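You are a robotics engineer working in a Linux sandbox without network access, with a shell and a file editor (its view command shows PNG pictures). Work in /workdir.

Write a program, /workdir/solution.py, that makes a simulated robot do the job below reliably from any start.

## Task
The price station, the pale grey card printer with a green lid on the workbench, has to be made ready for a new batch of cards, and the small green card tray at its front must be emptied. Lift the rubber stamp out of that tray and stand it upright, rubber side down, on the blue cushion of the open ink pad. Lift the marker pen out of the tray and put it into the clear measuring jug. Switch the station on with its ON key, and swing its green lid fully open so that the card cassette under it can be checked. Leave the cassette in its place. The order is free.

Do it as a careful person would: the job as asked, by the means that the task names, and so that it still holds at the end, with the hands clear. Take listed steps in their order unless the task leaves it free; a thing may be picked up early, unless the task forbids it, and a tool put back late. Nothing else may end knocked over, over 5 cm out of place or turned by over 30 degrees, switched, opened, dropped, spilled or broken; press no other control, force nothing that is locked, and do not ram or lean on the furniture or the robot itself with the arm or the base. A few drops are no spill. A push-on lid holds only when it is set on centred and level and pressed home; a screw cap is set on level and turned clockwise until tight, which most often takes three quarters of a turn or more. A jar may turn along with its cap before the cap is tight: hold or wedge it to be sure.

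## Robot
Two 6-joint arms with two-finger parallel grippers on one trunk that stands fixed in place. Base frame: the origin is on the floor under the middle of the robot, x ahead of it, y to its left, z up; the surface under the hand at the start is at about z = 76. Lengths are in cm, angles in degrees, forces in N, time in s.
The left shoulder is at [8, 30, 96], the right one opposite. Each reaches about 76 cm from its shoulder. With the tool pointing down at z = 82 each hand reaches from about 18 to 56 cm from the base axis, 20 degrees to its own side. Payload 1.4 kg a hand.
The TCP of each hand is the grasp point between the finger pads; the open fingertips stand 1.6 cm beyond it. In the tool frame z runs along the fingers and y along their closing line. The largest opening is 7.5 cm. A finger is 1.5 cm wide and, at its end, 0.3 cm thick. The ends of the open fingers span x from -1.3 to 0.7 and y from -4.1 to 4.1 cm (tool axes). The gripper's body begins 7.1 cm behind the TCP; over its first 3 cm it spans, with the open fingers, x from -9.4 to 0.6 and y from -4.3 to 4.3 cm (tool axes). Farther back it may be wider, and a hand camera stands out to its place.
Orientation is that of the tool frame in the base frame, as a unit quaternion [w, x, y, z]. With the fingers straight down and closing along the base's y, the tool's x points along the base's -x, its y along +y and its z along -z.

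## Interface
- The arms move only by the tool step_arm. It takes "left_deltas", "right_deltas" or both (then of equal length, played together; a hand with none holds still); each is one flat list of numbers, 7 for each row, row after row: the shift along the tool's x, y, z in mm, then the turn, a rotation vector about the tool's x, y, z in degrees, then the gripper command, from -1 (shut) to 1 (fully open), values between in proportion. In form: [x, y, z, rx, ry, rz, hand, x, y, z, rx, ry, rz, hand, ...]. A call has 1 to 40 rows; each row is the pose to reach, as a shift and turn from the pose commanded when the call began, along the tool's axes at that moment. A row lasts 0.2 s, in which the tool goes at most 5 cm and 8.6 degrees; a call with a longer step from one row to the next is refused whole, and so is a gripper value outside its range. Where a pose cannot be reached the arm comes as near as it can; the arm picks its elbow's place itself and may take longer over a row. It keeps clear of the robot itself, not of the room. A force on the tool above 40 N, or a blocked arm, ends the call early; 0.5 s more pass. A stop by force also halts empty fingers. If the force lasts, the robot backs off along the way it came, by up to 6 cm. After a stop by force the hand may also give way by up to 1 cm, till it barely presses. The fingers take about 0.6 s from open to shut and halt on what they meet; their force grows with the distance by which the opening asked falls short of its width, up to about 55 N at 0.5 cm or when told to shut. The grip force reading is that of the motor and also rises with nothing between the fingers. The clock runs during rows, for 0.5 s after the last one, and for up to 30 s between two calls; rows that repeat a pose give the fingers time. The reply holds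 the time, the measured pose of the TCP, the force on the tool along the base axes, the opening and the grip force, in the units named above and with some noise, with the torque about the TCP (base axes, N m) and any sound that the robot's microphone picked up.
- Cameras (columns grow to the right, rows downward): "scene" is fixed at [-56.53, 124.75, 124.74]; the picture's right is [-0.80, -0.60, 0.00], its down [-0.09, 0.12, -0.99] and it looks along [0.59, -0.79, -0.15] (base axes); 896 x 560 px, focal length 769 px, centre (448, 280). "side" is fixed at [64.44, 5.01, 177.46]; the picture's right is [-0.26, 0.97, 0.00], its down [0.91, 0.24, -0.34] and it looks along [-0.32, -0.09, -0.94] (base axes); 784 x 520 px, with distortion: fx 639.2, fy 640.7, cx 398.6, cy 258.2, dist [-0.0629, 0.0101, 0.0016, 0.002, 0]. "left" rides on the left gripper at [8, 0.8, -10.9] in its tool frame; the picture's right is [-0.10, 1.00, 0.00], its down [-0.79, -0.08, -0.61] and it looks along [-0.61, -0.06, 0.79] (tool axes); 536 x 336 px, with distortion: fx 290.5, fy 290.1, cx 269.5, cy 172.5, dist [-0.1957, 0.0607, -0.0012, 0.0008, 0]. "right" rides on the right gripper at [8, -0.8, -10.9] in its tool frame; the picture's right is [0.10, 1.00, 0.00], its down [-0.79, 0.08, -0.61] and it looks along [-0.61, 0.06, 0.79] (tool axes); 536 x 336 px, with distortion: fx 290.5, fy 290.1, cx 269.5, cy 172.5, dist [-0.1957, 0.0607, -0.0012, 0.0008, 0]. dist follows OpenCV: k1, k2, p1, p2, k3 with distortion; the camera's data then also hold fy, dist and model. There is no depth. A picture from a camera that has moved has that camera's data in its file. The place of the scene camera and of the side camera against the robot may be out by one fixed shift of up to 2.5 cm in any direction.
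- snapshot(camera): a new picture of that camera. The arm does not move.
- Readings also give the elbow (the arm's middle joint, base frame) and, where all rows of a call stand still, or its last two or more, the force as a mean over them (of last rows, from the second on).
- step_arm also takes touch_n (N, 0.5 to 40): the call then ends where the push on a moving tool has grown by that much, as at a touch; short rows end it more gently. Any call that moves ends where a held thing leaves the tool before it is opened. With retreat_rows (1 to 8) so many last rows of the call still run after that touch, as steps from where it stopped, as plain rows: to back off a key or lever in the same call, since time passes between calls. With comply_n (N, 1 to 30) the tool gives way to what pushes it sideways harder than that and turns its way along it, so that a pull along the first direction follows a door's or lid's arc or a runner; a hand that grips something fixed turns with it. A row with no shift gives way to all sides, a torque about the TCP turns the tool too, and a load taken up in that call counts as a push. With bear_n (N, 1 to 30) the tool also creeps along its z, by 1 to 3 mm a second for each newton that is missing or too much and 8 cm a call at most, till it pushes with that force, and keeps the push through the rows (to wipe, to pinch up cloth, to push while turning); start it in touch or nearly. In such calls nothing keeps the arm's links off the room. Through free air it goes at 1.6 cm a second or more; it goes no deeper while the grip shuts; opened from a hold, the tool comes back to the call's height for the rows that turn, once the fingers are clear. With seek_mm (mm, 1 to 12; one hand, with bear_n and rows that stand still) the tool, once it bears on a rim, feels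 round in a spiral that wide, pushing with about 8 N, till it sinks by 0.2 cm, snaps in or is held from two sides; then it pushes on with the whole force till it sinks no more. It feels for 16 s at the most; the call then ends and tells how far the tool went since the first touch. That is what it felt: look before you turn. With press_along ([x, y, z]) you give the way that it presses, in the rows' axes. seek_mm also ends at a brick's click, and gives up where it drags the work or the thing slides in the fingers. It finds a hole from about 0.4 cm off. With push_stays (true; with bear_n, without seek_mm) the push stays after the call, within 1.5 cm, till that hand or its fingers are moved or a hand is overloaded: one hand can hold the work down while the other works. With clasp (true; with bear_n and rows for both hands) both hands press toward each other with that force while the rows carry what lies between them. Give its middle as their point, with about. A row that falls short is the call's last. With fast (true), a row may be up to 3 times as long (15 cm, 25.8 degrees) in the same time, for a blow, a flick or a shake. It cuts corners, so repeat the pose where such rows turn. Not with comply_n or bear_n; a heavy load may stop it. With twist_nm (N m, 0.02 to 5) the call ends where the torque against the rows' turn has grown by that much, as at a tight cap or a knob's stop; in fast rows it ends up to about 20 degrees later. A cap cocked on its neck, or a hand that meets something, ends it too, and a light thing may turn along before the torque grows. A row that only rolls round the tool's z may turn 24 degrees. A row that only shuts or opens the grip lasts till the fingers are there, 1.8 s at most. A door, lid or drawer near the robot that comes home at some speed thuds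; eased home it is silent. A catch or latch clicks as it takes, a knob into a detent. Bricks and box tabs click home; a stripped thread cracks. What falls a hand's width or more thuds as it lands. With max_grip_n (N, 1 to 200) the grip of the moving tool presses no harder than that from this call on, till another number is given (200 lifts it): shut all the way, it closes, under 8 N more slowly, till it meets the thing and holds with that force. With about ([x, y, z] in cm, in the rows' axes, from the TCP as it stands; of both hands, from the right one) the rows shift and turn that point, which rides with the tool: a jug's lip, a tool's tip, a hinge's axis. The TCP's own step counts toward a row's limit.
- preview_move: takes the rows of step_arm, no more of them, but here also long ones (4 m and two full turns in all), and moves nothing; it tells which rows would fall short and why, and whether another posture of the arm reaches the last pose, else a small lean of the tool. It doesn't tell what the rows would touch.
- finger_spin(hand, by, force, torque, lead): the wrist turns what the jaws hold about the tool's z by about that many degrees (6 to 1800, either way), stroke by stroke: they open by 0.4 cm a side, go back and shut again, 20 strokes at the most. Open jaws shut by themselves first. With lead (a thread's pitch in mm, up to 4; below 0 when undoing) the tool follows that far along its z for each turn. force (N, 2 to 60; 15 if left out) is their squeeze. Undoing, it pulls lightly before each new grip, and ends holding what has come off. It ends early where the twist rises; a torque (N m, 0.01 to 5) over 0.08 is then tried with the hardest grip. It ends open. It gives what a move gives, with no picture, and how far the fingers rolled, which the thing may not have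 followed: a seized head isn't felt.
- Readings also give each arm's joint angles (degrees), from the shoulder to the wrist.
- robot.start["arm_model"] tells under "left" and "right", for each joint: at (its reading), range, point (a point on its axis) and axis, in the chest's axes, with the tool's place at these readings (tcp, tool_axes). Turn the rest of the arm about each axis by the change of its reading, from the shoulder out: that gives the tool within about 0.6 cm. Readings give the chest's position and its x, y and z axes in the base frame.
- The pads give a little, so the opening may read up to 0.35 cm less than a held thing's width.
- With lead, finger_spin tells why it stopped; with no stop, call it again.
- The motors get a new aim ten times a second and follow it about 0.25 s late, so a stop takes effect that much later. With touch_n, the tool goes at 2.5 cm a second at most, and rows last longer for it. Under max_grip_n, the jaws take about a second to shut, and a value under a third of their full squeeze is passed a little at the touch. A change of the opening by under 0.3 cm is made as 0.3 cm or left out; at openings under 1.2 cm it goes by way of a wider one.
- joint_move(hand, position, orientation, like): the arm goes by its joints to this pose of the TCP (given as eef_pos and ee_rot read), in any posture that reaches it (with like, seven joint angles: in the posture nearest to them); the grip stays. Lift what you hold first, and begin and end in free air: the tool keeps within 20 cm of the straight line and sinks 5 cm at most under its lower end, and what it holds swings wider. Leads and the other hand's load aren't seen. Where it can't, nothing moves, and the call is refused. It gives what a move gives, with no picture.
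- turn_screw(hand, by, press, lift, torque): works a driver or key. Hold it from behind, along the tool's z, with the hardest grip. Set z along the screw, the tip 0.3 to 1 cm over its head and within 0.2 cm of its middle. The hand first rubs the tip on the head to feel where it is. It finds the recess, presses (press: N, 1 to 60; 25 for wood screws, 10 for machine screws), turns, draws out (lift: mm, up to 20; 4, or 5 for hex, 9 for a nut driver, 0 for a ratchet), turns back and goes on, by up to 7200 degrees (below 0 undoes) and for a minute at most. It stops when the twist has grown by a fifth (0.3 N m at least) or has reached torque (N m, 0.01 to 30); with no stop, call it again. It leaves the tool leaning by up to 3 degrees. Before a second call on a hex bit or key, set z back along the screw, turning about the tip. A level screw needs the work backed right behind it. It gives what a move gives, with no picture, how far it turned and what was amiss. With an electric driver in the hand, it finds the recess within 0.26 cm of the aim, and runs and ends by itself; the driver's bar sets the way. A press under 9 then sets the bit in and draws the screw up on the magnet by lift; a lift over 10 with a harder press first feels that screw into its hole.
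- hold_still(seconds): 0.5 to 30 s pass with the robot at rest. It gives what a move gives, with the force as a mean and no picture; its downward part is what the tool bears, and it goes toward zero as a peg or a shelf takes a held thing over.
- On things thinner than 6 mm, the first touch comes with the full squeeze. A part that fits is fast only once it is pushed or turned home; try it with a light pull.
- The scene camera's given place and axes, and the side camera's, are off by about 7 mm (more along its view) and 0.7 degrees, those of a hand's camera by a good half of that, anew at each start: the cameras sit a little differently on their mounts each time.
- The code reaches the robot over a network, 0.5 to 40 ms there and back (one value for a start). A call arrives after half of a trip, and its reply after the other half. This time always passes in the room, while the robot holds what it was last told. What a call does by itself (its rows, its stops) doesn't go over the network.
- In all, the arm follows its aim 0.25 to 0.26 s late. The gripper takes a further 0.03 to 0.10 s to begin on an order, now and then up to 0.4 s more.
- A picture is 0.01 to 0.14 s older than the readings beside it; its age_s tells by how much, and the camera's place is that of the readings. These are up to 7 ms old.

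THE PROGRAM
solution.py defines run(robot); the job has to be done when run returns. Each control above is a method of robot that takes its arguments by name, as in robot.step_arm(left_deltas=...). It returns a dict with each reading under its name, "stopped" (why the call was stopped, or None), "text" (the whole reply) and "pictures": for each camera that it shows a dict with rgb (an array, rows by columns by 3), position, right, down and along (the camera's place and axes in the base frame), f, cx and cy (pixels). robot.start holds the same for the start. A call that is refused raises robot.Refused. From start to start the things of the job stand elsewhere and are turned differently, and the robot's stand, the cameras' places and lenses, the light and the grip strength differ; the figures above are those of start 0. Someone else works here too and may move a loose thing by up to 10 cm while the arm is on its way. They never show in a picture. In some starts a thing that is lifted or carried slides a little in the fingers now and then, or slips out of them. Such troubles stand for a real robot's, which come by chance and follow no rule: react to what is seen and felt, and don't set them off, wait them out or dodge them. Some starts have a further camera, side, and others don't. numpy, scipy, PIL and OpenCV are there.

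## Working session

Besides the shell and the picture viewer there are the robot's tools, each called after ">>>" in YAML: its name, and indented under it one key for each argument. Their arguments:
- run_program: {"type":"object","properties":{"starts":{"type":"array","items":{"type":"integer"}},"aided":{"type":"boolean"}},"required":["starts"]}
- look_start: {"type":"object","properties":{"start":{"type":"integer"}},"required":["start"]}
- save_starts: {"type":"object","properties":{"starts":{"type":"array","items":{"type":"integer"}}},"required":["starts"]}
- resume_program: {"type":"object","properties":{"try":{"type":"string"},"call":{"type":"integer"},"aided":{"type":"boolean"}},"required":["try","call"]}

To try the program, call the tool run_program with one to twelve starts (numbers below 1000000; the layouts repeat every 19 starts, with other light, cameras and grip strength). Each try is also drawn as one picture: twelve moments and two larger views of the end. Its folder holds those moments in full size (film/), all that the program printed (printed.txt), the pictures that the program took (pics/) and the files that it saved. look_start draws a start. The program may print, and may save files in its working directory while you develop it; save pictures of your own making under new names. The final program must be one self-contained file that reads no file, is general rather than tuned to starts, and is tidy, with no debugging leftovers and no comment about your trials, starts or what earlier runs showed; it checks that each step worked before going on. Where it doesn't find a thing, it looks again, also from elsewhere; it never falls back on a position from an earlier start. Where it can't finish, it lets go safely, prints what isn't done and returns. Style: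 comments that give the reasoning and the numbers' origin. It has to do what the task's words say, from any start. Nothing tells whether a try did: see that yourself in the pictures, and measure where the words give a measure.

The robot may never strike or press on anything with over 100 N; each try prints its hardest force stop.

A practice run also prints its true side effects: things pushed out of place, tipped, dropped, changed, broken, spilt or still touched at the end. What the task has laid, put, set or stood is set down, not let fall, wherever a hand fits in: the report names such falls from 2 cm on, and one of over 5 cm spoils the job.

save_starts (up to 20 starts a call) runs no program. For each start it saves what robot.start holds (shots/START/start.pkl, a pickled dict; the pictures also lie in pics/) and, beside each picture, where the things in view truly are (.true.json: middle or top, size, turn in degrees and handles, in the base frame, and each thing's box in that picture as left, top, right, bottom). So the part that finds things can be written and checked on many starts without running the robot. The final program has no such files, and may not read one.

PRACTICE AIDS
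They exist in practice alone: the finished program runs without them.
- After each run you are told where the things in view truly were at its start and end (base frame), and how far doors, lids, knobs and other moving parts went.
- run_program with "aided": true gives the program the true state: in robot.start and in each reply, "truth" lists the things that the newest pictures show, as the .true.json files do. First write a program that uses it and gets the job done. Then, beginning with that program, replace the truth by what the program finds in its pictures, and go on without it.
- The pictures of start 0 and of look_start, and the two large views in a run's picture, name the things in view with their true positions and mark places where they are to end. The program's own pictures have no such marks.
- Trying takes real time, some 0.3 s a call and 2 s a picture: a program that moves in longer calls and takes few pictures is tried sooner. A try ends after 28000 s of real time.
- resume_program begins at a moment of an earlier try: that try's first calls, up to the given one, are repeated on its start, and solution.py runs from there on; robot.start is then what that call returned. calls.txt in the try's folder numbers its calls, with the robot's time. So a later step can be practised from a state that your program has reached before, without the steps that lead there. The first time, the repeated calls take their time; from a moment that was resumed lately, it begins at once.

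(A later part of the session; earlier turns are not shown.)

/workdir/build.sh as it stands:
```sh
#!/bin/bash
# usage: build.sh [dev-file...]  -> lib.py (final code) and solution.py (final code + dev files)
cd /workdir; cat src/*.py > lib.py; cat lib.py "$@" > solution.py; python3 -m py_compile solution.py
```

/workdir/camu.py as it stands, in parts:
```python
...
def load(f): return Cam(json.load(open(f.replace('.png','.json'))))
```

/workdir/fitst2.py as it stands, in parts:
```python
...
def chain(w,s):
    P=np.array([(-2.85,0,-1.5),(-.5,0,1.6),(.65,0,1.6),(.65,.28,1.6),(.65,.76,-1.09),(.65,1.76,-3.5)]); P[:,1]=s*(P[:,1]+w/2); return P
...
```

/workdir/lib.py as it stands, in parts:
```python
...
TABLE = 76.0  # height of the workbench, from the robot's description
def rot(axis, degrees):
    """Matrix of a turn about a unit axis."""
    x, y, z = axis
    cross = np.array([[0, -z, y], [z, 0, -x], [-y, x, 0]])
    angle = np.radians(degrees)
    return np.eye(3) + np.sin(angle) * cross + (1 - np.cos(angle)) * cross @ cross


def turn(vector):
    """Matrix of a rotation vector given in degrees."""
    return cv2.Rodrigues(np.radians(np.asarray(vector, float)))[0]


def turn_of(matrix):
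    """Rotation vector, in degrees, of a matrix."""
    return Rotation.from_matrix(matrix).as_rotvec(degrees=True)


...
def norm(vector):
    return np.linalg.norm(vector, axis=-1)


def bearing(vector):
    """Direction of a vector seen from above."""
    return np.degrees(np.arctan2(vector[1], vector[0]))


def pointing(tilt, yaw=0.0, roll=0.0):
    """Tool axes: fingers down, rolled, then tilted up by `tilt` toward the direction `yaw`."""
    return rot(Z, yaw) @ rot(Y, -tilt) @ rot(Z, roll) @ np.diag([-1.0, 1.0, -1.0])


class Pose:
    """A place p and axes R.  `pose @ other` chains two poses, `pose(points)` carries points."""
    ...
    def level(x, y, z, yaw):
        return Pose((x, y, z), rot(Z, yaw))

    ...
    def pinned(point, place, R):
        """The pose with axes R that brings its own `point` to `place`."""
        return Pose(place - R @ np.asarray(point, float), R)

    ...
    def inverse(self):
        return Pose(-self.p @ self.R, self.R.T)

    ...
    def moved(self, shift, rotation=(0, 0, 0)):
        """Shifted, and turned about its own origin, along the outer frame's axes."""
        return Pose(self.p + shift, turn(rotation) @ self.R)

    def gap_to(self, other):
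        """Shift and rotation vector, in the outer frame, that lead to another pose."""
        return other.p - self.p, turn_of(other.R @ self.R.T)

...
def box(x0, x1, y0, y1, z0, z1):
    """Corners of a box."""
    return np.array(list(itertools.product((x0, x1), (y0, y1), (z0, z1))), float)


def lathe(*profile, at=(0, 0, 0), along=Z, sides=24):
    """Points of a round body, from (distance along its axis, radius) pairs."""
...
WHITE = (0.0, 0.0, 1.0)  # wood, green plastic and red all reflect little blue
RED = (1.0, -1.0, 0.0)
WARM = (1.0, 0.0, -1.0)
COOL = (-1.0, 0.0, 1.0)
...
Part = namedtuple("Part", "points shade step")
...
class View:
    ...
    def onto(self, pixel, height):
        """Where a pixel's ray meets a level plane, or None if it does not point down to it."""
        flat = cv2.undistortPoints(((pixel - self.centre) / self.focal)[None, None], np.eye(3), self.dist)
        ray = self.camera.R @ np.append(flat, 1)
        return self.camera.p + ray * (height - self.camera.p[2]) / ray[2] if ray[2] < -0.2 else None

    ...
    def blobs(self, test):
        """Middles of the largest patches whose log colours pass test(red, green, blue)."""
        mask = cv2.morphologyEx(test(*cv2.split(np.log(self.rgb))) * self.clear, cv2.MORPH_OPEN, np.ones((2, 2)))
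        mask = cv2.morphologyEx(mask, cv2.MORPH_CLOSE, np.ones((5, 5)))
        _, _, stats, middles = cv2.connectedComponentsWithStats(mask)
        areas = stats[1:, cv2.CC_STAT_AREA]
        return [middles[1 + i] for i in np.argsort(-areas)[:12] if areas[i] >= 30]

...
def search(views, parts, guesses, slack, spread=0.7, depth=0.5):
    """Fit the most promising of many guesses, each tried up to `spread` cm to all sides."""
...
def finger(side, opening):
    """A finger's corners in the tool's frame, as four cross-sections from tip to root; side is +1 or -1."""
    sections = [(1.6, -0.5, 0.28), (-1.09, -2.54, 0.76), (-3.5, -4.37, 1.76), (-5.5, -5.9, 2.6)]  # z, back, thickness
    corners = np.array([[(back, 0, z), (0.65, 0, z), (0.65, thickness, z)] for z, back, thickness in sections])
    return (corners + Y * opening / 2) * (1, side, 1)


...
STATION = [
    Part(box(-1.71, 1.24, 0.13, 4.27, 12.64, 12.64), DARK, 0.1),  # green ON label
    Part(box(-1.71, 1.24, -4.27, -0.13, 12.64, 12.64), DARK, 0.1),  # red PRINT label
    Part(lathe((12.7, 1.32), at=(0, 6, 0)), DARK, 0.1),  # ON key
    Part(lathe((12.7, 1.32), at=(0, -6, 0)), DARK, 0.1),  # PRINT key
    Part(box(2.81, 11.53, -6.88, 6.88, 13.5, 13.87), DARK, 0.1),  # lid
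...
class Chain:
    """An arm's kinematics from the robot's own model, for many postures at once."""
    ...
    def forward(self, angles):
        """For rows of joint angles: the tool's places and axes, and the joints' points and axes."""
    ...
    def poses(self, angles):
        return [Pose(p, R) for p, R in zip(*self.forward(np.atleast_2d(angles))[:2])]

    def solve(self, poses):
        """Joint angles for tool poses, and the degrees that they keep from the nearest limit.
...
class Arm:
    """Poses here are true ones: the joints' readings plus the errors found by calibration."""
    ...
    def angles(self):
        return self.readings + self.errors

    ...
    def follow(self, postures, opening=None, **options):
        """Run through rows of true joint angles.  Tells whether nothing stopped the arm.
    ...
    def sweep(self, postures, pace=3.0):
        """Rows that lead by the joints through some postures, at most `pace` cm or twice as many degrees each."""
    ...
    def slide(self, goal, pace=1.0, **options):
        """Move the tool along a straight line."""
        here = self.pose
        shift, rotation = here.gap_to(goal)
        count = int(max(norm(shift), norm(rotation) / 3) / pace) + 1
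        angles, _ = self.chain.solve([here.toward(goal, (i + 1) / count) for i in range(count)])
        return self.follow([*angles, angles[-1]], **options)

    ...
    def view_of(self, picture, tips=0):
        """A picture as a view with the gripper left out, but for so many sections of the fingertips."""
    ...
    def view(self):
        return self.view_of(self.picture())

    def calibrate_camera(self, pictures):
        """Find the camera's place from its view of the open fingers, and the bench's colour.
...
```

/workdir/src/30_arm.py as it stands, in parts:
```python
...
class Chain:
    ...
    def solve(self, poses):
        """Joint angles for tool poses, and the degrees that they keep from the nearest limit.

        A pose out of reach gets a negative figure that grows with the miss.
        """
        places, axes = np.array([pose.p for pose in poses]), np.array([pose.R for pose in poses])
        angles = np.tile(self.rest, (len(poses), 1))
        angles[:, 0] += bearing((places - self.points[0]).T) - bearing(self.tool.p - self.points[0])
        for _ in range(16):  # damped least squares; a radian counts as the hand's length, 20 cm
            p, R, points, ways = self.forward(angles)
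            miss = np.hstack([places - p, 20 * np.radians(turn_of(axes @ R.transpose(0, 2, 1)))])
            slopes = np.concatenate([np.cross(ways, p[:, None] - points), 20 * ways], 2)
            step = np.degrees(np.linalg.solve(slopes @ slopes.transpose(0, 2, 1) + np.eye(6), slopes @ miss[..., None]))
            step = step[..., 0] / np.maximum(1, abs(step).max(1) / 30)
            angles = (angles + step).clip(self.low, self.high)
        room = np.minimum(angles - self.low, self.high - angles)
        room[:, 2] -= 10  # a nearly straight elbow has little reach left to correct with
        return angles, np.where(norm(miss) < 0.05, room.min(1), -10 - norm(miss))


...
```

View /workdir/v/a.png

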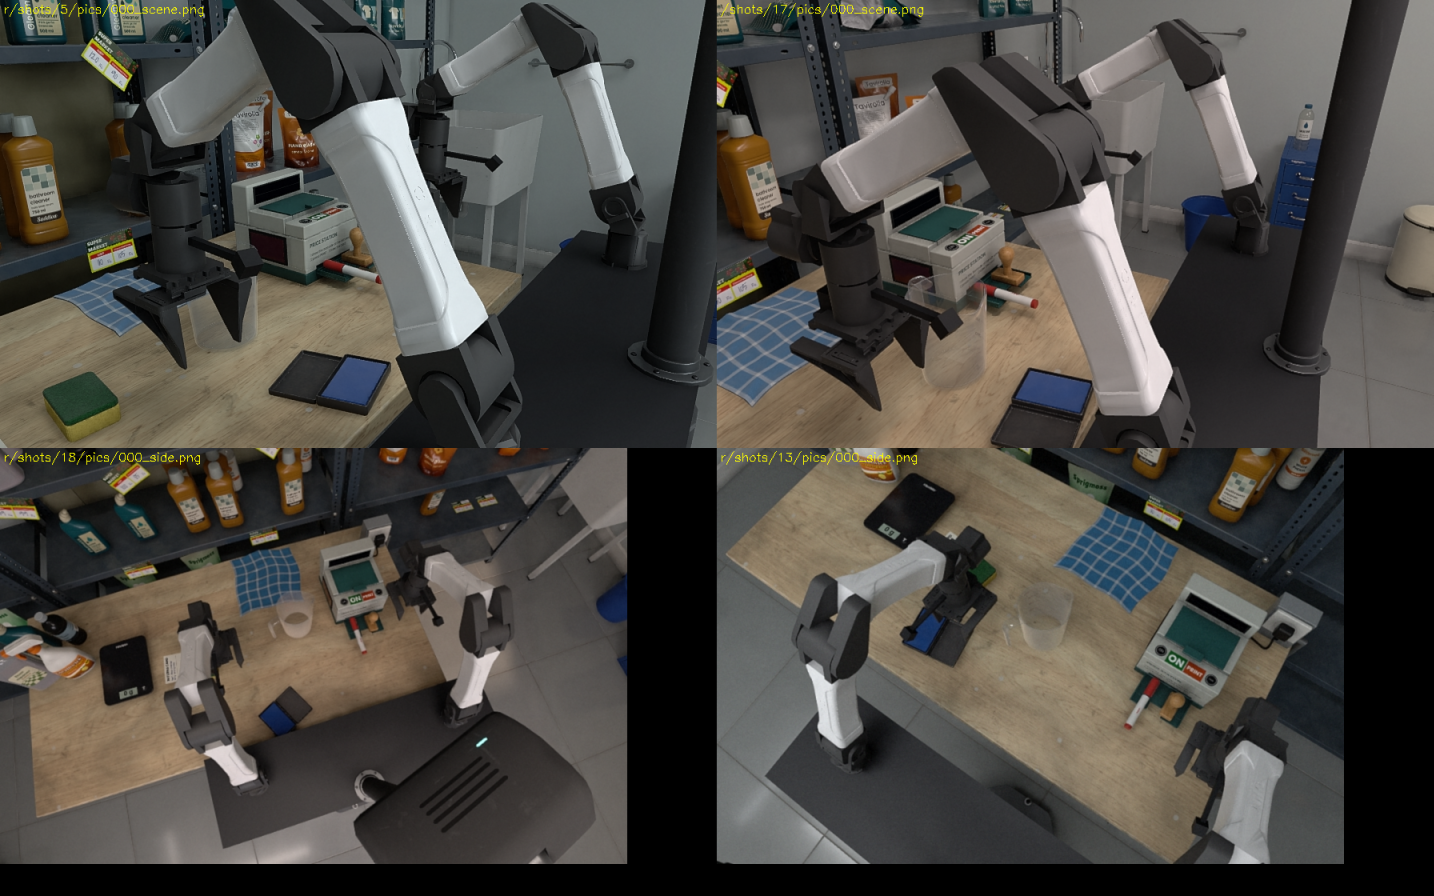

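```bash
cd /workdir && cat >> src/25_shapes.py <<'E'
ON_LABEL = (-0.2, 2.2, 12.64)

# The pen's origin is its middle; x runs to its cap.
PEN_RADIUS, PEN_END = 0.85, 6.75
PEN_PARTS = [
    Part(lathe((2.4, 0.9), (6.75, 0.8), along=X), RED, 0.25),  # cap
    Part(lathe((-6.1, 0.8), (2.2, 0.8), along=X), WHITE, 0.1),  # barrel
    Part(lathe((-6.75, 0.78), (-6.1, 0.78), along=X), RED, 0.25),  # end plug
]

# The stamp's origin is the middle of its rubber; x runs along its block.
KNOB = 6.3
STAMP_PARTS = [
    Part(box(-3.1, 3.1, -1.6, 1.6, 0.4, 2.0), WARM, 0.08),  # block
    Part(lathe((2.0, 0.9), (4.0, 0.7), (5.5, 1.2)), WARM, 0.08),  # neck
    Part(lathe(*[(KNOB + 1.5 * np.sin(a), 1.5 * np.cos(a)) for a in np.linspace(-1.5, 1.5, 13)]), WARM, 0.08),
]

# The ink pad's origin is the middle of its cushion's top.
CUSHION_HEIGHT = 1.4
PAD_PARTS = [Part(box(-4.8, 4.8, -2.9, 2.9, 0, 0), COOL, 0.3)]

# The jug's origin is on the bench under its axis.  Its wall is milky, so paler than the wood behind.
JUG_HEIGHT, JUG_FLOOR = 14.5, 0.7
JUG_PARTS = [Part(lathe((0, 5.0), (JUG_HEIGHT, 6.0), sides=36), COOL, 0.03)]
E
cat > src/40_world.py <<'E'


# --------------------------------------------------------------------------------------------------
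# The bench: what stands where, and how a hand gets about without touching it
# --------------------------------------------------------------------------------------------------
class Unfinished(Exception):
    """A step cannot be completed; the text says why."""


def block(pose, x0, x1, y0, y1, z0, z1):
    """An obstacle, as the function that gives points' distances from it."""
    middle, half = np.array([x0 + x1, y0 + y1, z0 + z1]) / 2, np.array([x1 - x0, y1 - y0, z1 - z0]) / 2

    def distance(points):
        beyond = abs(pose.inverse(points) - middle) - half
        return norm(beyond.clip(0)) + beyond.max(-1).clip(max=0)
    return distance


def tube(centre, inner, outer, top):
    """An upright tube that ends at the height `top`."""
    def distance(points):
        beside = abs(norm(points[..., :2] - centre[:2]) - (inner + outer) / 2) - (outer - inner) / 2
        above = points[..., 2] - top
        return np.hypot(beside.clip(0), above.clip(0)) + np.maximum(beside, above).clip(max=0)
    return distance


def ball(centre, radius):
    return lambda points: norm(points - centre) - radius


def hand_points(opening):
    """Points on the hand's surface, in the tool's frame: fingers, body, camera and wrist."""
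    fingers = [np.linspace(near, far, 3, endpoint=False).reshape(-1, 3)
               for side in (1, -1) for near, far in itertools.pairwise(finger(side, opening)[:, ::2])]
    body = list(itertools.product((-9.4, -4.4, 0.6), (-5.5, -2, 2, 5.5), (-7.1,)))
    camera = box(6.6, 10.4, -2.3, 2.3, -13.3, -9.7)
    wrist = lathe((-12, 4), (-18, 4), (-24, 4), at=(-4.4, 0, 0), sides=6)
    return np.vstack([*fingers, body, camera, [(3.5, 0, -12)], wrist])


class Bench:
    """The things' last seen poses, and the two arms that move among them."""

    def __init__(self, robot):
        self.left, self.right = self.arms = Arm(robot, "left"), Arm(robot, "right")
        self.station = None
        self.where = {}

    def other(self, arm):
        return self.left if arm is self.right else self.right

    def obstacles(self, but=()):
        """Everything that stands still, `but` for the things that the hand is to touch."""
        found = [block(Pose(), -12, 15, -47, 47, 80, 87.5)]  # the robot's own plate, then its columns
        found += [tube(arm.chain.points[0], -5, 5, 100) for arm in self.arms]
        if self.station is None:
            return found + [block(Pose(), 15, 100, -60, 60, 0, TABLE + 19)]  # as tall as the station, anywhere
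        found += [block(self.station, -9.6, 0, -6.2, 6.2, 0, 3.1), block(self.station, -2.4, 18, -9.2, 9.2, 0, 12.8),
                  block(self.station, 1.2, 18, -9.2, 9.2, 0, 14.7), block(self.station, 12, 18, -9.2, 9.2, 0, 18.6)]
        for thing, pose in self.where.items():
            if thing not in but:
                found += thing.obstacles(pose)
        return found

    def clearance(self, tools, points, obstacles, floor=TABLE):
        """For each tool pose, how near the hand's points come to an obstacle or to the height `floor`."""
        placed = np.array([tool(points) for tool in tools], np.float32)
        return np.min([(placed[..., 2] - floor).min(1), *(distance(placed).min(1) for distance in obstacles)], 0)

    def other_arm(self, arm):
        """The other arm as a chain of balls, from its elbow to its fingers and camera."""
        other = self.other(arm)
        joints = other.chain.forward(other.angles[None])[2][0]
        line = [*np.linspace(joints[2], joints[3], 4), *other.pose([(-4.4, 0, -17), (-4.4, 0, -8), (0, 0, -2)])]
        return [ball(point, 7) for point in line] + [ball(other.pose((8.5, 0, -11.5)), 4)]

    def travel(self, arm, goal, but=()):
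        """Take the hand to a pose by the lowest of a few ways that keeps 3 cm from everything."""
        here = arm.pose
        start, end = arm.angles, arm.chain.solve([goal])[0][0]
        ways = [[end]]
        for height in (5, 10, 16):
            over_start, over_end = arm.chain.solve([here.moved(height * Z), goal.moved(height * Z)])[0]
            ways += [[over_start, end], [over_end, end], [over_start, over_end, end]]
        # The last resort is to lean back from the shoulder, which lifts the hand and draws it in.
        ways += [[start - lean, end - lean, end] for lean in np.outer((15, 30), (0, 1, 0, 0, 0, 0))]
        points = hand_points(arm.opening) if arm.load is None else np.vstack([hand_points(arm.opening), arm.load])
        obstacles = self.obstacles(but) + self.other_arm(arm)

        def shortfall(way):
            tools = arm.chain.poses([start, *arm.sweep(way, pace=1.5)])
            room = self.clearance(tools, points, obstacles, TABLE + 0.5)
            ramp = 0.3 * np.arange(len(room))  # the ends may lie nearer than that, so the need grows from them
            return max(0, (np.minimum(np.minimum(room[0] + ramp, room[-1] + ramp[::-1]) - 0.3, 3) - room).max())

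        rows = arm.sweep(min(ways, key=shortfall), pace=3.0 if arm.load is None else 2.0)
        if not arm.follow([*rows, rows[-1]]):
            raise Unfinished(f"the {arm.hand} arm was stopped on its way: {arm.reply['stopped']}")

    def ease(self, arm, tools, opening, but=(), room=2.0, floor=TABLE):
        """How comfortable tool poses are: 1 with 12 degrees and `room` cm to spare, below 0 if impossible."""
        joints = arm.chain.solve(tools)[1] / 12
        return np.minimum(np.minimum(joints, self.clearance(tools, hand_points(opening), self.obstacles(but), floor) / room), 1)

    def look(self, arm, target, distance=30, tilt=15, swing=0):
        """Point an arm's camera at a place, as near to the wished stance as it can, and take a view.

        `swing` turns the line of sight about the place, from the one that starts at the arm's base.
        The place is put 24 degrees off the fingers' direction, in the picture's unhidden upper half.
        """
        heading = bearing(target - arm.chain.points[0]) + swing
        changes = np.array(list(itertools.product((0, 5, 10, 16, 24), range(-20, 31, 10), range(-45, 46, 15))))
        tools = [Pose.pinned((8, 0, -10.9) + (distance + farther) * rot(Y, -24) @ Z, target, pointing(tilt + up, heading + round_))
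                 for farther, up, round_ in changes]
        points = hand_points(arm.opening) if arm.load is None else np.vstack([hand_points(arm.opening), arm.load])
        room = self.clearance(tools, points, self.obstacles() + self.other_arm(arm), TABLE + 1)
        ease = np.minimum(np.minimum(arm.chain.solve(tools)[1] / 5, room / 3), 1)
        self.travel(arm, tools[np.argmax(ease - norm(changes / (100, 200, 300)))])
        return arm.view()

    # ---------------------------------------------------------------------------------- calibration
    def sight_station(self, arm, view):
        """The station's pose in a view, allowing for an arm that still points some degrees wrong."""
        guesses, tool = [] if self.station is None else [self.station], arm.pose.p
        for pixel in view.blobs(lambda red, green, blue: (green - red > 0.4) & (green > blue)):
            label = view.onto(pixel, TABLE + ON_LABEL[2])
            if label is None:
                continue
            for lean in itertools.product((-4, 0, 4), (-4, 0, 4), (0,)):
                leaned = view.onto(pixel, (tool + turn(lean) @ (label - tool))[2])
                guesses += [Pose.pinned(ON_LABEL, leaned, turn(lean) @ rot(Z, yaw)) for yaw in range(-45, 46, 5)]
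        fits = [seen for seen in search([view], STATION, guesses, (2, 2, 2, 5, 5, 8)) if seen.match > 0.65 and seen.seen > 90]
        return max(fits, key=lambda seen: seen.match).pose if fits else None

    def adjust(self, sightings):
        """Find the joint errors under which all sightings show one level station in one place."""
        deck = Pose(12.6 * Z)  # the fits are surest about the key deck, so compare them there

        def misses(unknown):
            station = Pose.level(*unknown[12:])
            terms = [unknown[:12] / np.tile((1, 3, 3, 3, 1, 3), 2), [(unknown[14] - TABLE) / 0.3]]
            for arm, readings, seen in sightings:
                read, true = arm.chain.poses([readings, readings + unknown[:12].reshape(2, 6)[self.arms.index(arm)]])
                shift, rotation = (true @ seen @ deck).gap_to(station @ deck)
                terms += [shift / 0.15, rotation / 0.4, (true.p - read.p) / 1.2]  # the fingertips are off by mm only
            return np.concatenate(terms)

        arm, readings, seen = sightings[0]
        first = arm.chain.poses(readings)[0] @ seen
        solution = least_squares(misses, [*np.zeros(12), *first.p, first.yaw]).x
        self.left.errors, self.right.errors = solution[:12].reshape(2, 6)
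        self.station = Pose.level(*solution[12:])

    def calibrate(self):
        """Calibrate both cameras and both arms, and find the station on the way."""
        pictures = {arm: [arm.reply["pictures"][arm.hand]] for arm in self.arms}
        for arm in self.arms:
            # Straight up first: the fingers begin low, perhaps even within the jug.
            arm.slide(Pose((*arm.pose.p[:2], TABLE + 24), arm.pose.R), pace=2)
            pictures[arm].append(arm.picture())
        sightings = []
        for arm in (self.right, self.left):
            inward, parked = -np.sign(arm.chain.points[0][1]), arm.chain.points[0] * (1, 1, 0) + (24, 0, TABLE + 27)
            self.travel(arm, Pose(parked + (2, 14 * inward, 0), pointing(-5, 30 * inward)))
            arm.calibrate_camera([*pictures[arm], arm.picture()])
            count, places = 0, itertools.cycle([(55, -12), (55, 12), (55, -35), (55, 35)])
            for stance in [(36, 20, 0), (32, 20, -30 * inward), (26, 35, -15 * inward), (38, 10, 15 * inward),
                           (30, 25, 0), (34, 30, -20 * inward), (32, 15, -10 * inward)]:
                target = np.array([*next(places), TABLE + 8]) if self.station is None else self.station((-3, 0, 8))
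                seen = self.sight_station(arm, self.look(arm, target, *stance))
                if seen is not None:
                    sightings.append((arm, arm.readings, arm.pose.inverse @ seen))
                    self.adjust(sightings)
                    count += 1
                if count == 3:
                    break
            if not count:
                raise Unfinished(f"the {arm.hand} hand's camera did not find the price station")
            self.park(arm)

    def park(self, arm):
        """Draw an arm back before its shoulder, high over the bench and out of the other's way."""
        self.travel(arm, Pose(arm.chain.points[0] * (1, 1.1, 0) + (24, 0, TABLE + 27), pointing(10)))
E
cat > dev/log.py <<'E'


# ---- development logging (not part of the final program)
import pickle as _pickle, time as _time, traceback as _tb
np.set_printoptions(precision=2, suppress=True, linewidth=170)
LOG = []
TRUTH = {}
class _Proxy:
    def __init__(s, robot):
        s._r = robot; s.start = robot.start; s.Refused = robot.Refused; s.n = 0; s._truth(robot.start)
    def _truth(s, r):
        for t in r.get('truth') or []: TRUTH[t['name']] = t
    def __getattr__(s, k):
        f = getattr(s._r, k)
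        def call(**kw):
            r = f(**kw); s.n += 1; s._truth(r)
            if r.get('stopped'): print('   [call %d %s stopped: %s]' % (s.n, k, r['stopped']))
            for line in r.get('text', '').split('\n'):
                if 'sound' in line or 'heard' in line: print('   [call %d %s]' % (s.n, line))
            return r
        return call
_view = Arm.view
def _logged_view(arm):
    picture = arm.picture(); v = arm.view_of(picture)
    LOG.append(dict(hand=arm.hand, call=arm.robot.n, picture={k: x for k, x in picture.items() if k != 'rgb'},
                    png=cv2.imencode('.png', picture['rgb'])[1], reply={k: x for k, x in arm.reply.items() if k not in ('pictures', 'truth', 'text')},
                    errors=arm.errors.copy(), mount=arm.mount_error.copy(), bench=arm.bench, truth=dict(TRUTH),
                    station=None if BENCH[0].station is None else (BENCH[0].station.p, BENCH[0].station.R)))
    v.index = len(LOG) - 1
    return v
Arm.view = _logged_view
BENCH = [None]
_binit = Bench.__init__
def _bench_init(s, robot): _binit(s, robot); BENCH[0] = s
Bench.__init__ = _bench_init
def _logged(body):
    def run(robot):
        t = _time.time(); p = _Proxy(robot)
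        try: body(p)
        except Exception: _tb.print_exc(file=__import__('sys').stdout)
        b = BENCH[0]
        _pickle.dump(dict(views=LOG, start={k: x for k, x in robot.start.items() if k != 'pictures'}, errors={a.hand: a.errors for a in b.arms},
                          station=None if b.station is None else (b.station.p, b.station.R)), open('log.pkl', 'wb'))
        print('calls', p.n, 'views', len(LOG), 'real s', round(_time.time() - t), 'cpu', round(_time.process_time()))
    return run
E
cat > dev/exp4.py <<'E'
class _T:
    def __init__(s,f): s.obstacles=f
def body(robot):
    b=Bench(robot); b.calibrate()
    K=np.r_[np.array(TRUTH['price station lid']['centre'][:2])-[6.8,0],76]
    print('station',b.station.p-K,b.station.yaw,b.left.errors,b.right.errors,b.left.mount_error,b.right.mount_error)
    j=TRUTH['measuring jug']; J=np.r_[j['centre'][:2],76]-2.65*rot(Z,j['yaw'])@X
    b.where[_T(lambda p:[tube(p.p,-11,11,90.5)])]=Pose(J)
    b.where[_T(lambda p:[block(p,-3,3,-2,2,0,8)])]=Pose(K+[-6.2,-2.5,2.4])
    P=np.array(TRUTH['pad']['top'])
    for t,a in [(K+[-8,0,4],(24,10,-30)),(K+[-8,0,4],(20,20,-15)),(K+[-8,0,4],(24,0,20)),(J+5*Z,(40,20,0)),((38,5,76),(45,0,0))]:
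        b.look(b.right,np.array(t),*a)
    b.park(b.right)
    for t,a in [((48,18,78),(45,10,0)),((32,18,76),(42,-10,0)),(J+5*Z,(34,10,0)),(J+5*Z,(28,-5,25)),(J+5*Z,(34,25,-25)),(P,(24,0,0)),(K+[-8,0,4],(28,25,10))]:
        b.look(b.left,np.array(t),*a)
run=_logged(body)
E
./build.sh dev/log.py dev/exp4.py
cat > dev/dry.py <<'E'
# kinematic dry run without pictures is not possible; only check that the pieces import and plan
import sys; sys.path.insert(0,'/workdir')
from lib import *
import pickle,time
class R:
    def __init__(s,n):
        s.start=pickle.load(open(f'/workdir/shots/{n}/start.pkl','rb')); s.state=dict(s.start); s.ch={h:Chain(s.start,h) for h in('left','right')}; s.calls=0
    def step_arm(s,**kw):
        s.calls+=1
        for h in('left','right'):
            if h+'_deltas' in kw:
                rows=np.array(kw[h+'_deltas']).reshape(-1,7); assert len(rows)<=40
                d=np.diff(np.vstack([np.zeros(7),rows]),axis=0); assert norm(d[:,:3]).max()<50,d
                Rs=[np.eye(3)]+[turn(r) for r in rows[:,3:6]]; assert max(norm(turn_of(a.T@b)) for a,b in zip(Rs,Rs[1:]))<8.6
                p=Pose(s.state[h+'_eef_pos'],Rotation.from_quat(np.roll(s.state[h+'_ee_rot'],-1)).as_matrix())@Pose(rows[-1,:3]/10,turn(rows[-1,3:6]))
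                q,m=s.ch[h].solve([p]); s.state=dict(s.state); s.state.update({h+'_eef_pos':p.p,h+'_ee_rot':np.roll(Rotation.from_matrix(p.R).as_quat(),1),h+'_joint angles':np.insert(q[0],2,0),h+'_gripper_width':(rows[-1,6]+1)*3.75,'stopped':None})
                if s.verbose: print(h,len(rows),p.p.round(1),q[0].round(),m.round())
        return s.state
    verbose=True
    def hold_still(s,seconds): return s.state
    def snapshot(s,camera): return s.start
if __name__=='__main__':
    r=R(0); b=Bench(r); t=time.time()
    def sight(arm,view): return Pose((55,-12,76))
    b.sight_station=sight; b.calibrate(); print(time.time()-t)
E
python3 dev/dry.py
```

```text
left 7 [ 39.8  30.  100. ] [ 0. 25. 69. 86. 91. -0.] [2.]
right 7 [ 39.8 -30.  100. ] [ 0. 25. 69. 86. 90. -0.] [2.]
right 7 [ 34.7 -14.5 102.6] [29. 21. 68. 88. 90. -1.] [0.]
right 5 [ 42.1 -16.7 102.4] [20. 17. 75. 68. 90.  0.] [20.]
right 6 [ 41.1 -10.3  99.5] [ 31.  22.  74.  68. 102.  38.] [20.]
right 5 [ 42.6 -13.   93.1] [ 28.  10. 109.  28. 102.  18.] [56.]
right 11 [ 30. -33. 103.] [-7. -5. 97. 78. 89. -7.] [10.]
left 7 [ 34.7  14.5 102.6] [29. 21. 68. 88. 90. -1.] [0.]
left 7 [39.6 -0.7 99.7] [42. 23. 75. 52. 90.  0.] [36.]
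left 7 [38.8 -9.1 97.4] [ 53.  43.  48.  65. 109.  37.] [23.]
left 4 [43.6 -7.6 93.1] [ 47.  38.  69.  40. 101.  16.] [48.]
left 20 [ 30.  33. 103.] [-7. -5. 97. 78. 89. -7.] [10.]
1.0100531578063965
```

```bash
cd /workdir && python3 - <<'E'
s=open('src/30_arm.py').read()
s=s.replace("angles[:, 0] += bearing((places - self.points[0]).T) - bearing(self.tool.p - self.points[0])","angles[:, 0] += self.axes[0, 2] * (bearing((places - self.points[0]).T) - bearing(self.tool.p - self.points[0]))")
open('src/30_arm.py','w').write(s)
s=open('src/40_world.py').read()
s=s.replace("Pose(parked + (2, 14 * inward, 0), pointing(-5, 30 * inward))","Pose(parked + (2, 16 * inward, -2), pointing(3, 55 * inward))")
open('src/40_world.py','w').write(s)
E
./build.sh dev/log.py dev/exp4.py; python3 dev/dry.py | head -4
```

```text
left 7 [ 39.8  30.  100. ] [ 0. 25. 69. 86. 91. -0.] [2.]
right 7 [ 39.8 -30.  100. ] [ 0. 25. 69. 86. 90. -0.] [2.]
right 11 [ 32. -14. 101.] [ 34.  14.  81.  82.  89. -21.] [6.]
right 8 [ 42.1 -16.7 102.4] [20. 17. 75. 68. 90.  0.] [20.]
```

>>> run_program:
  starts: [1,3,5,8,13,18]
  aided: true

```text
start 1: the program ran to its end; ended at 87 s after 69 calls; force stops 0; side effects: none; picture: runs/006_start1/film.png
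truly, at the start (base frame, cm): rubber stamp middle [49.0, -9.5, 82.3], turned 0.0 degrees; pad top [32.1, 13.0, 77.4], turned 72.0 degrees; marker pen middle [46.0, -3.8, 79.3], turned 0.0 degrees; measuring jug middle [52.0, 33.0, 83.2], turned 150.0 degrees; price station power key middle [55.2, -1.0, 88.6], slid to -0.0 (shut 0.0, open 0.2); price station lid middle [62.0, -7.0, 89.7], turned to -0.0 degrees (shut 0.0, open 92.0); ink pad middle [28.6, 14.1, 76.8], turned 72.0 degrees; price station print key middle [55.2, -13.0, 88.6], slid to -0.0 (shut 0.0, open 0.2); sponge middle [52.0, 48.0, 77.6]; price station middle [59.3, -6.9, 85.2], turned -90.0 degrees; returns card middle [55.0, 60.0, 76.0], turned -5.0 degrees; price station plug middle [77.8, -22.5, 84.8], turned -90.0 degrees; price station cord middle [75.7, -18.1, 77.5]; cleaning cloth middle [78.9, 20.6, 76.1], its own corners [[66.4, 33.7, 76.1], [65.5, 10.0, 76.3], [89.8, 8.6, 76.1], [90.7, 32.3, 76.2]], 100% lying open
truly, at the end (base frame, cm): rubber stamp middle [49.0, -9.5, 82.3], turned 0.0 degrees; pad top [32.1, 13.0, 77.4], turned 72.0 degrees; marker pen middle [46.0, -3.8, 79.3], turned 0.0 degrees; measuring jug middle [52.0, 33.0, 83.2], turned 150.0 degrees; price station power key middle [55.2, -1.0, 88.6], slid to -0.0 (shut 0.0, open 0.2); price station lid middle [62.0, -7.0, 89.7], turned to -0.0 degrees (shut 0.0, open 92.0); price station print key middle [55.2, -13.0, 88.6], slid to -0.0 (shut 0.0, open 0.2); ink pad middle [28.6, 14.1, 76.8], turned 72.0 degrees; price station middle [59.3, -6.9, 85.2], turned -90.0 degrees; price station cord middle [75.7, -18.1, 77.5]; price station plug middle [77.8, -22.5, 84.8], turned -90.0 degrees
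truly, parts that move: price station power key slides from 0 (shut) to 2 (open) mm: -0 at the start, -0 to -0 on the way, -0 at the end; price station lid turns from 0 (shut) to 92 (open) degrees: -0 at the start, -0 to -0 on the way, -0 at the end; price station print key slides from 0 (shut) to 2 (open) mm: -0 at the start, -0 to -0 on the way, -0 at the end; kitchen scale tare button slides from 0 (shut) to 2 (open) mm: -0 at the start, -0 to -0 on the way, -0 at the end
station [-0.    0.26  0.04] 0.5571212879276655 [-1.06  2.58 -3.6   3.26  0.59 -0.26] [ 1.4  -2.68  2.76 -3.62  0.9  -0.54] [-0.41 -0.5   0.58] [ 0.75  0.51 -0.34]
calls 69 views 18 real s 94 cpu 8

start 3: the program ran to its end; ended at 88 s after 69 calls; force stops 0; side effects: none; picture: runs/006_start3/film.png
truly, at the start (base frame, cm): rubber stamp middle [49.0, -14.5, 82.3], turned 0.0 degrees; pad top [30.8, -4.4, 77.4], turned 6.0 degrees; marker pen middle [46.0, -8.8, 79.3], turned 0.0 degrees; measuring jug middle [42.4, 22.4, 83.2], turned -11.0 degrees; price station power key middle [55.2, -6.0, 88.6], slid to -0.0 (shut 0.0, open 0.2); price station lid middle [62.0, -12.0, 89.7], turned to -0.0 degrees (shut 0.0, open 92.0); price station print key middle [55.2, -18.0, 88.6], slid to -0.0 (shut 0.0, open 0.2); sponge middle [52.0, 43.0, 77.6]; card cassette middle [63.0, -12.0, 87.5], turned -90.0 degrees; price station middle [59.3, -11.9, 85.2], turned -90.0 degrees; ink pad middle [30.4, -0.8, 76.8], turned 6.0 degrees; returns card middle [55.0, 55.0, 76.0], turned -5.0 degrees; price station plug middle [77.8, -27.5, 84.8], turned -90.0 degrees; kitchen scale tare button middle [50.4, 65.5, 77.9], slid to -0.0 (shut 0.0, open 0.2); price station cord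 middle [75.7, -23.1, 77.5]; cleaning cloth middle [78.9, 15.6, 76.1], its own corners [[66.4, 28.7, 76.1], [65.5, 5.0, 76.3], [89.8, 3.6, 76.1], [90.7, 27.3, 76.2]], 100% lying open
truly, at the end (base frame, cm): rubber stamp middle [49.0, -14.5, 82.3], turned 0.0 degrees; pad top [30.8, -4.4, 77.4], turned 6.0 degrees; marker pen middle [46.0, -8.8, 79.3], turned 0.0 degrees; measuring jug middle [42.4, 22.4, 83.2], turned -11.0 degrees; price station power key middle [55.2, -6.0, 88.6], slid to -0.0 (shut 0.0, open 0.2); price station lid middle [62.0, -12.0, 89.7], turned to -0.0 degrees (shut 0.0, open 92.0); ink pad middle [30.4, -0.8, 76.8], turned 6.0 degrees; price station print key middle [55.2, -18.0, 88.6], slid to -0.0 (shut 0.0, open 0.2); card cassette middle [63.0, -12.0, 87.5], turned -90.0 degrees; price station middle [59.3, -11.9, 85.2], turned -90.0 degrees; price station cord middle [75.7, -23.1, 77.5]; price station plug middle [77.8, -27.5, 84.8], turned -90.0 degrees
truly, parts that move: price station power key slides from 0 (shut) to 2 (open) mm: -0 at the start, -0 to -0 on the way, -0 at the end; price station lid turns from 0 (shut) to 92 (open) degrees: -0 at the start, -0 to -0 on the way, -0 at the end; price station print key slides from 0 (shut) to 2 (open) mm: -0 at the start, -0 to -0 on the way, -0 at the end; kitchen scale tare button slides from 0 (shut) to 2 (open) mm: -0 at the start, -0 to -0 on the way, -0 at the end
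station [-0.37 -0.03 -0.09] -0.009788796313942064 [ 0.79  1.   -1.21  1.79  1.94 -3.19] [-0.13  0.06 -0.24  1.48  0.17  1.36] [ 0.44 -0.1  -0.02] [ 0.12 -0.36  0.29]
calls 69 views 18 real s 91 cpu 7

start 5: the program ran to its end; ended at 88 s after 72 calls; force stops 0; side effects: none; picture: runs/006_start5/film.png
truly, at the start (base frame, cm): rubber stamp middle [54.0, -19.5, 82.3], turned 0.0 degrees; pad top [31.1, 13.1, 77.4], turned -75.0 degrees; marker pen middle [51.0, -13.8, 79.3], turned 0.0 degrees; measuring jug middle [58.3, 12.9, 83.2], turned -25.0 degrees; price station power key middle [60.2, -11.0, 88.6], slid to -0.0 (shut 0.0, open 0.2); price station lid middle [67.0, -17.0, 89.7], turned to -0.0 degrees (shut 0.0, open 92.0); ink pad middle [34.6, 14.1, 76.8], turned -75.0 degrees; sponge middle [57.0, 38.0, 77.6]; price station print key middle [60.2, -23.0, 88.6], slid to -0.0 (shut 0.0, open 0.2); returns card middle [60.0, 50.0, 76.0], turned -5.0 degrees; price station middle [64.3, -16.9, 85.2], turned -90.0 degrees; right workbench drawer middle [48.2, -8.5, 63.8], slid to 0.0 (shut 0.0, open 47.5); kitchen scale tare button middle [55.4, 60.5, 77.9], slid to -0.0 (shut 0.0, open 0.2); price station plug middle [82.8, -32.5, 84.8], turned -90.0 degrees; price station cord middle [80.7, -28.1, 77.5]; kitchen scale middle [64.0, 66.0, 76.9], turned -90.0 degrees
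truly, at the end (base frame, cm): rubber stamp middle [54.0, -19.5, 82.3], turned 0.0 degrees; pad top [31.1, 13.1, 77.4], turned -75.0 degrees; marker pen middle [51.0, -13.8, 79.3], turned 0.0 degrees; measuring jug middle [58.3, 12.9, 83.2], turned -25.0 degrees; price station power key middle [60.2, -11.0, 88.6], slid to -0.0 (shut 0.0, open 0.2); price station lid middle [67.0, -17.0, 89.7], turned to -0.0 degrees (shut 0.0, open 92.0); price station print key middle [60.2, -23.0, 88.6], slid to -0.0 (shut 0.0, open 0.2); right workbench drawer middle [48.2, -8.5, 63.8], slid to 0.0 (shut 0.0, open 47.5); price station middle [64.3, -16.9, 85.2], turned -90.0 degrees; ink pad middle [34.6, 14.1, 76.8], turned -75.0 degrees; price station cord middle [80.7, -28.1, 77.5]
truly, parts that move: price station power key slides from 0 (shut) to 2 (open) mm: -0 at the start, -0 to -0 on the way, -0 at the end; price station lid turns from 0 (shut) to 92 (open) degrees: -0 at the start, -0 to -0 on the way, -0 at the end; price station print key slides from 0 (shut) to 2 (open) mm: -0 at the start, -0 to -0 on the way, -0 at the end; right workbench drawer slides from 0 (shut) to 475 (open) mm: 0 at the start, 0 to 0 on the way, 0 at the end; kitchen scale tare button slides from 0 (shut) to 2 (open) mm: -0 at the start, -0 to -0 on the way, -0 at the end; middle workbench drawer slides from 0 (shut) to 475 (open) mm: 0 at the start, 0 to 0 on the way, 0 at the end
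station [0.91 0.99 0.03] 1.6172202541220129 [-0.52  1.2  -1.69  1.29  1.93 -2.33] [ 0.84 -1.79  1.33 -3.63  0.32  4.21] [-0.23 -0.03  0.73] [-0.02 -0.15  0.1 ]
calls 72 views 19 real s 100 cpu 9

start 8: the program ran to its end; ended at 89 s after 69 calls; force stops 0; side effects: none; picture: runs/006_start8/film.png
truly, at the start (base frame, cm): rubber stamp middle [54.0, -14.5, 82.3], turned 0.0 degrees; pad top [32.3, 19.6, 77.4], turned -136.0 degrees; marker pen middle [51.0, -8.8, 79.3], turned 0.0 degrees; measuring jug middle [64.0, 23.5, 83.2], turned 87.0 degrees; price station power key middle [60.2, -6.0, 88.6], slid to -0.0 (shut 0.0, open 0.2); price station lid middle [67.0, -12.0, 89.7], turned to -0.0 degrees (shut 0.0, open 92.0); ink pad middle [34.8, 17.0, 76.8], turned -136.0 degrees; price station print key middle [60.2, -18.0, 88.6], slid to -0.0 (shut 0.0, open 0.2); sponge middle [57.0, 43.0, 77.6]; returns card middle [60.0, 55.0, 76.0], turned -5.0 degrees; price station middle [64.3, -11.9, 85.2], turned -90.0 degrees; kitchen scale tare button middle [55.4, 65.5, 77.9], slid to -0.0 (shut 0.0, open 0.2); price station plug middle [82.8, -27.5, 84.8], turned -90.0 degrees; price station cord middle [80.7, -23.1, 77.5]
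truly, at the end (base frame, cm): rubber stamp middle [54.0, -14.5, 82.3], turned 0.0 degrees; pad top [32.3, 19.6, 77.4], turned -136.0 degrees; marker pen middle [51.0, -8.8, 79.3], turned 0.0 degrees; measuring jug middle [64.0, 23.5, 83.2], turned 87.0 degrees; price station power key middle [60.2, -6.0, 88.6], slid to -0.0 (shut 0.0, open 0.2); price station lid middle [67.0, -12.0, 89.7], turned to -0.0 degrees (shut 0.0, open 92.0); price station print key middle [60.2, -18.0, 88.6], slid to -0.0 (shut 0.0, open 0.2); price station middle [64.3, -11.9, 85.2], turned -90.0 degrees; ink pad middle [34.8, 17.0, 76.8], turned -136.0 degrees; price station cord middle [80.7, -23.1, 77.5]; price station plug middle [82.8, -27.5, 84.8], turned -90.0 degrees
truly, parts that move: price station power key slides from 0 (shut) to 2 (open) mm: -0 at the start, -0 to -0 on the way, -0 at the end; price station lid turns from 0 (shut) to 92 (open) degrees: -0 at the start, -0 to -0 on the way, -0 at the end; price station print key slides from 0 (shut) to 2 (open) mm: -0 at the start, -0 to -0 on the way, -0 at the end; kitchen scale tare button slides from 0 (shut) to 2 (open) mm: -0 at the start, -0 to -0 on the way, -0 at the end; middle workbench drawer slides from 0 (shut) to 475 (open) mm: 0 at the start, 0 to 0 on the way, 0 at the end; right workbench drawer slides from 0 (shut) to 475 (open) mm: 0 at the start, 0 to 0 on the way, 0 at the end
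station [ 0.19  0.13 -0.12] 0.23796556059633206 [ 0.94  0.22 -0.52 -0.34  2.3  -3.43] [-0.42  0.67 -0.7   0.5  -0.14  0.78] [ 0.45 -0.03 -0.47] [-0.26  0.31  0.42]
calls 69 views 18 real s 95 cpu 9

start 13: the program ran to its end; ended at 96 s after 72 calls; force stops 0; side effects: none; picture: runs/006_start13/film.png
truly, at the start (base frame, cm): rubber stamp middle [54.0, -19.5, 82.3], turned 0.0 degrees; pad top [38.3, 39.7, 77.4], turned -171.0 degrees; marker pen middle [51.0, -13.8, 79.3], turned 0.0 degrees; measuring jug middle [53.0, 16.0, 83.2], turned 151.0 degrees; price station power key middle [60.2, -11.0, 88.6], slid to -0.0 (shut 0.0, open 0.2); price station lid middle [67.0, -17.0, 89.7], turned to -0.0 degrees (shut 0.0, open 92.0); ink pad middle [38.8, 36.1, 76.8], turned -171.0 degrees; price station print key middle [60.2, -23.0, 88.6], slid to -0.0 (shut 0.0, open 0.2); sponge middle [57.0, 38.0, 77.6]; returns card middle [60.0, 50.0, 76.0], turned -5.0 degrees; price station middle [64.3, -16.9, 85.2], turned -90.0 degrees; kitchen scale tare button middle [55.4, 60.5, 77.9], slid to -0.0 (shut 0.0, open 0.2); price station plug middle [82.8, -32.5, 84.8], turned -90.0 degrees; price station cord middle [80.7, -28.1, 77.5]
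truly, at the end (base frame, cm): rubber stamp middle [54.0, -19.5, 82.3], turned 0.0 degrees; pad top [38.3, 39.7, 77.4], turned -171.0 degrees; marker pen middle [51.0, -13.8, 79.3], turned 0.0 degrees; measuring jug middle [53.0, 16.0, 83.2], turned 151.0 degrees; price station power key middle [60.2, -11.0, 88.6], slid to -0.0 (shut 0.0, open 0.2); price station lid middle [67.0, -17.0, 89.7], turned to -0.0 degrees (shut 0.0, open 92.0); price station print key middle [60.2, -23.0, 88.6], slid to -0.0 (shut 0.0, open 0.2); price station middle [64.3, -16.9, 85.2], turned -90.0 degrees; price station cord middle [80.7, -28.1, 77.5]; price station plug middle [82.8, -32.5, 84.8], turned -90.0 degrees
truly, parts that move: price station power key slides from 0 (shut) to 2 (open) mm: -0 at the start, -0 to -0 on the way, -0 at the end; price station lid turns from 0 (shut) to 92 (open) degrees: -0 at the start, -0 to -0 on the way, -0 at the end; price station print key slides from 0 (shut) to 2 (open) mm: -0 at the start, -0 to -0 on the way, -0 at the end; kitchen scale tare button slides from 0 (shut) to 2 (open) mm: -0 at the start, -0 to -0 on the way, -0 at the end; middle workbench drawer slides from 0 (shut) to 475 (open) mm: 0 at the start, 0 to 0 on the way, 0 at the end; right workbench drawer slides from 0 (shut) to 475 (open) mm: 0 at the start, 0 to 0 on the way, 0 at the end
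station [ 0.36  0.02 -0.08] 0.24284593905730942 [ 0.01  0.1   0.09 -0.81  0.2  -1.57] [ 0.36 -0.89  0.86 -1.78  0.3  -1.69] [-0.37  0.03  0.6 ] [ 0.33 -0.64 -0.25]
calls 72 views 19 real s 106 cpu 10

start 18: the program ran to its end; ended at 88 s after 69 calls; force stops 0; side effects: none; picture: runs/006_start18/film.png
truly, at the start (base frame, cm): rubber stamp middle [44.0, -19.5, 82.3], turned 0.0 degrees; pad top [22.0, 20.5, 77.4], turned -153.0 degrees; marker pen middle [41.0, -13.8, 79.3], turned 0.0 degrees; measuring jug middle [51.9, 6.3, 83.2], turned 108.0 degrees; price station power key middle [50.2, -11.0, 88.6], slid to -0.0 (shut 0.0, open 0.2); price station lid middle [57.0, -17.0, 89.7], turned to -0.0 degrees (shut 0.0, open 92.0); price station print key middle [50.2, -23.0, 88.6], slid to -0.0 (shut 0.0, open 0.2); sponge middle [47.0, 38.0, 77.6]; card cassette middle [58.0, -17.0, 87.5], turned -90.0 degrees; ink pad middle [23.7, 17.3, 76.8], turned -153.0 degrees; price station middle [54.3, -16.9, 85.2], turned -90.0 degrees; returns card middle [50.0, 50.0, 76.0], turned -5.0 degrees; price station plug middle [72.8, -32.5, 84.8], turned -90.0 degrees; price station cord middle [70.7, -28.1, 77.5]; kitchen scale tare button middle [45.4, 60.5, 77.9], slid to -0.0 (shut 0.0, open 0.2); kitchen scale middle [54.0, 66.0, 76.9], turned -90.0 degrees
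truly, at the end (base frame, cm): rubber stamp middle [44.0, -19.5, 82.3], turned 0.0 degrees; pad top [22.0, 20.5, 77.4], turned -153.0 degrees; marker pen middle [41.0, -13.8, 79.3], turned 0.0 degrees; measuring jug middle [51.9, 6.3, 83.2], turned 108.0 degrees; price station power key middle [50.2, -11.0, 88.6], slid to -0.0 (shut 0.0, open 0.2); price station lid middle [57.0, -17.0, 89.7], turned to -0.0 degrees (shut 0.0, open 92.0); price station print key middle [50.2, -23.0, 88.6], slid to -0.0 (shut 0.0, open 0.2); card cassette middle [58.0, -17.0, 87.5], turned -90.0 degrees; price station middle [54.3, -16.9, 85.2], turned -90.0 degrees; ink pad middle [23.7, 17.3, 76.8], turned -153.0 degrees; price station cord middle [70.7, -28.1, 77.5]; price station plug middle [72.8, -32.5, 84.8], turned -90.0 degrees
truly, parts that move: price station power key slides from 0 (shut) to 2 (open) mm: -0 at the start, -0 to -0 on the way, -0 at the end; price station lid turns from 0 (shut) to 92 (open) degrees: -0 at the start, -0 to -0 on the way, -0 at the end; price station print key slides from 0 (shut) to 2 (open) mm: -0 at the start, -0 to -0 on the way, -0 at the end; kitchen scale tare button slides from 0 (shut) to 2 (open) mm: -0 at the start, -0 to -0 on the way, -0 at the end
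station [ 0.19 -0.59 -0.01] -0.6954888961777751 [ 0.4  -0.51  0.74 -1.88 -1.28  1.44] [-0.69  0.67 -0.58  0.83  0.4  -1.24] [ 0.48  0.24 -0.54] [ 0.07  0.1  -0.04]
calls 69 views 18 real s 97 cpu 9
```

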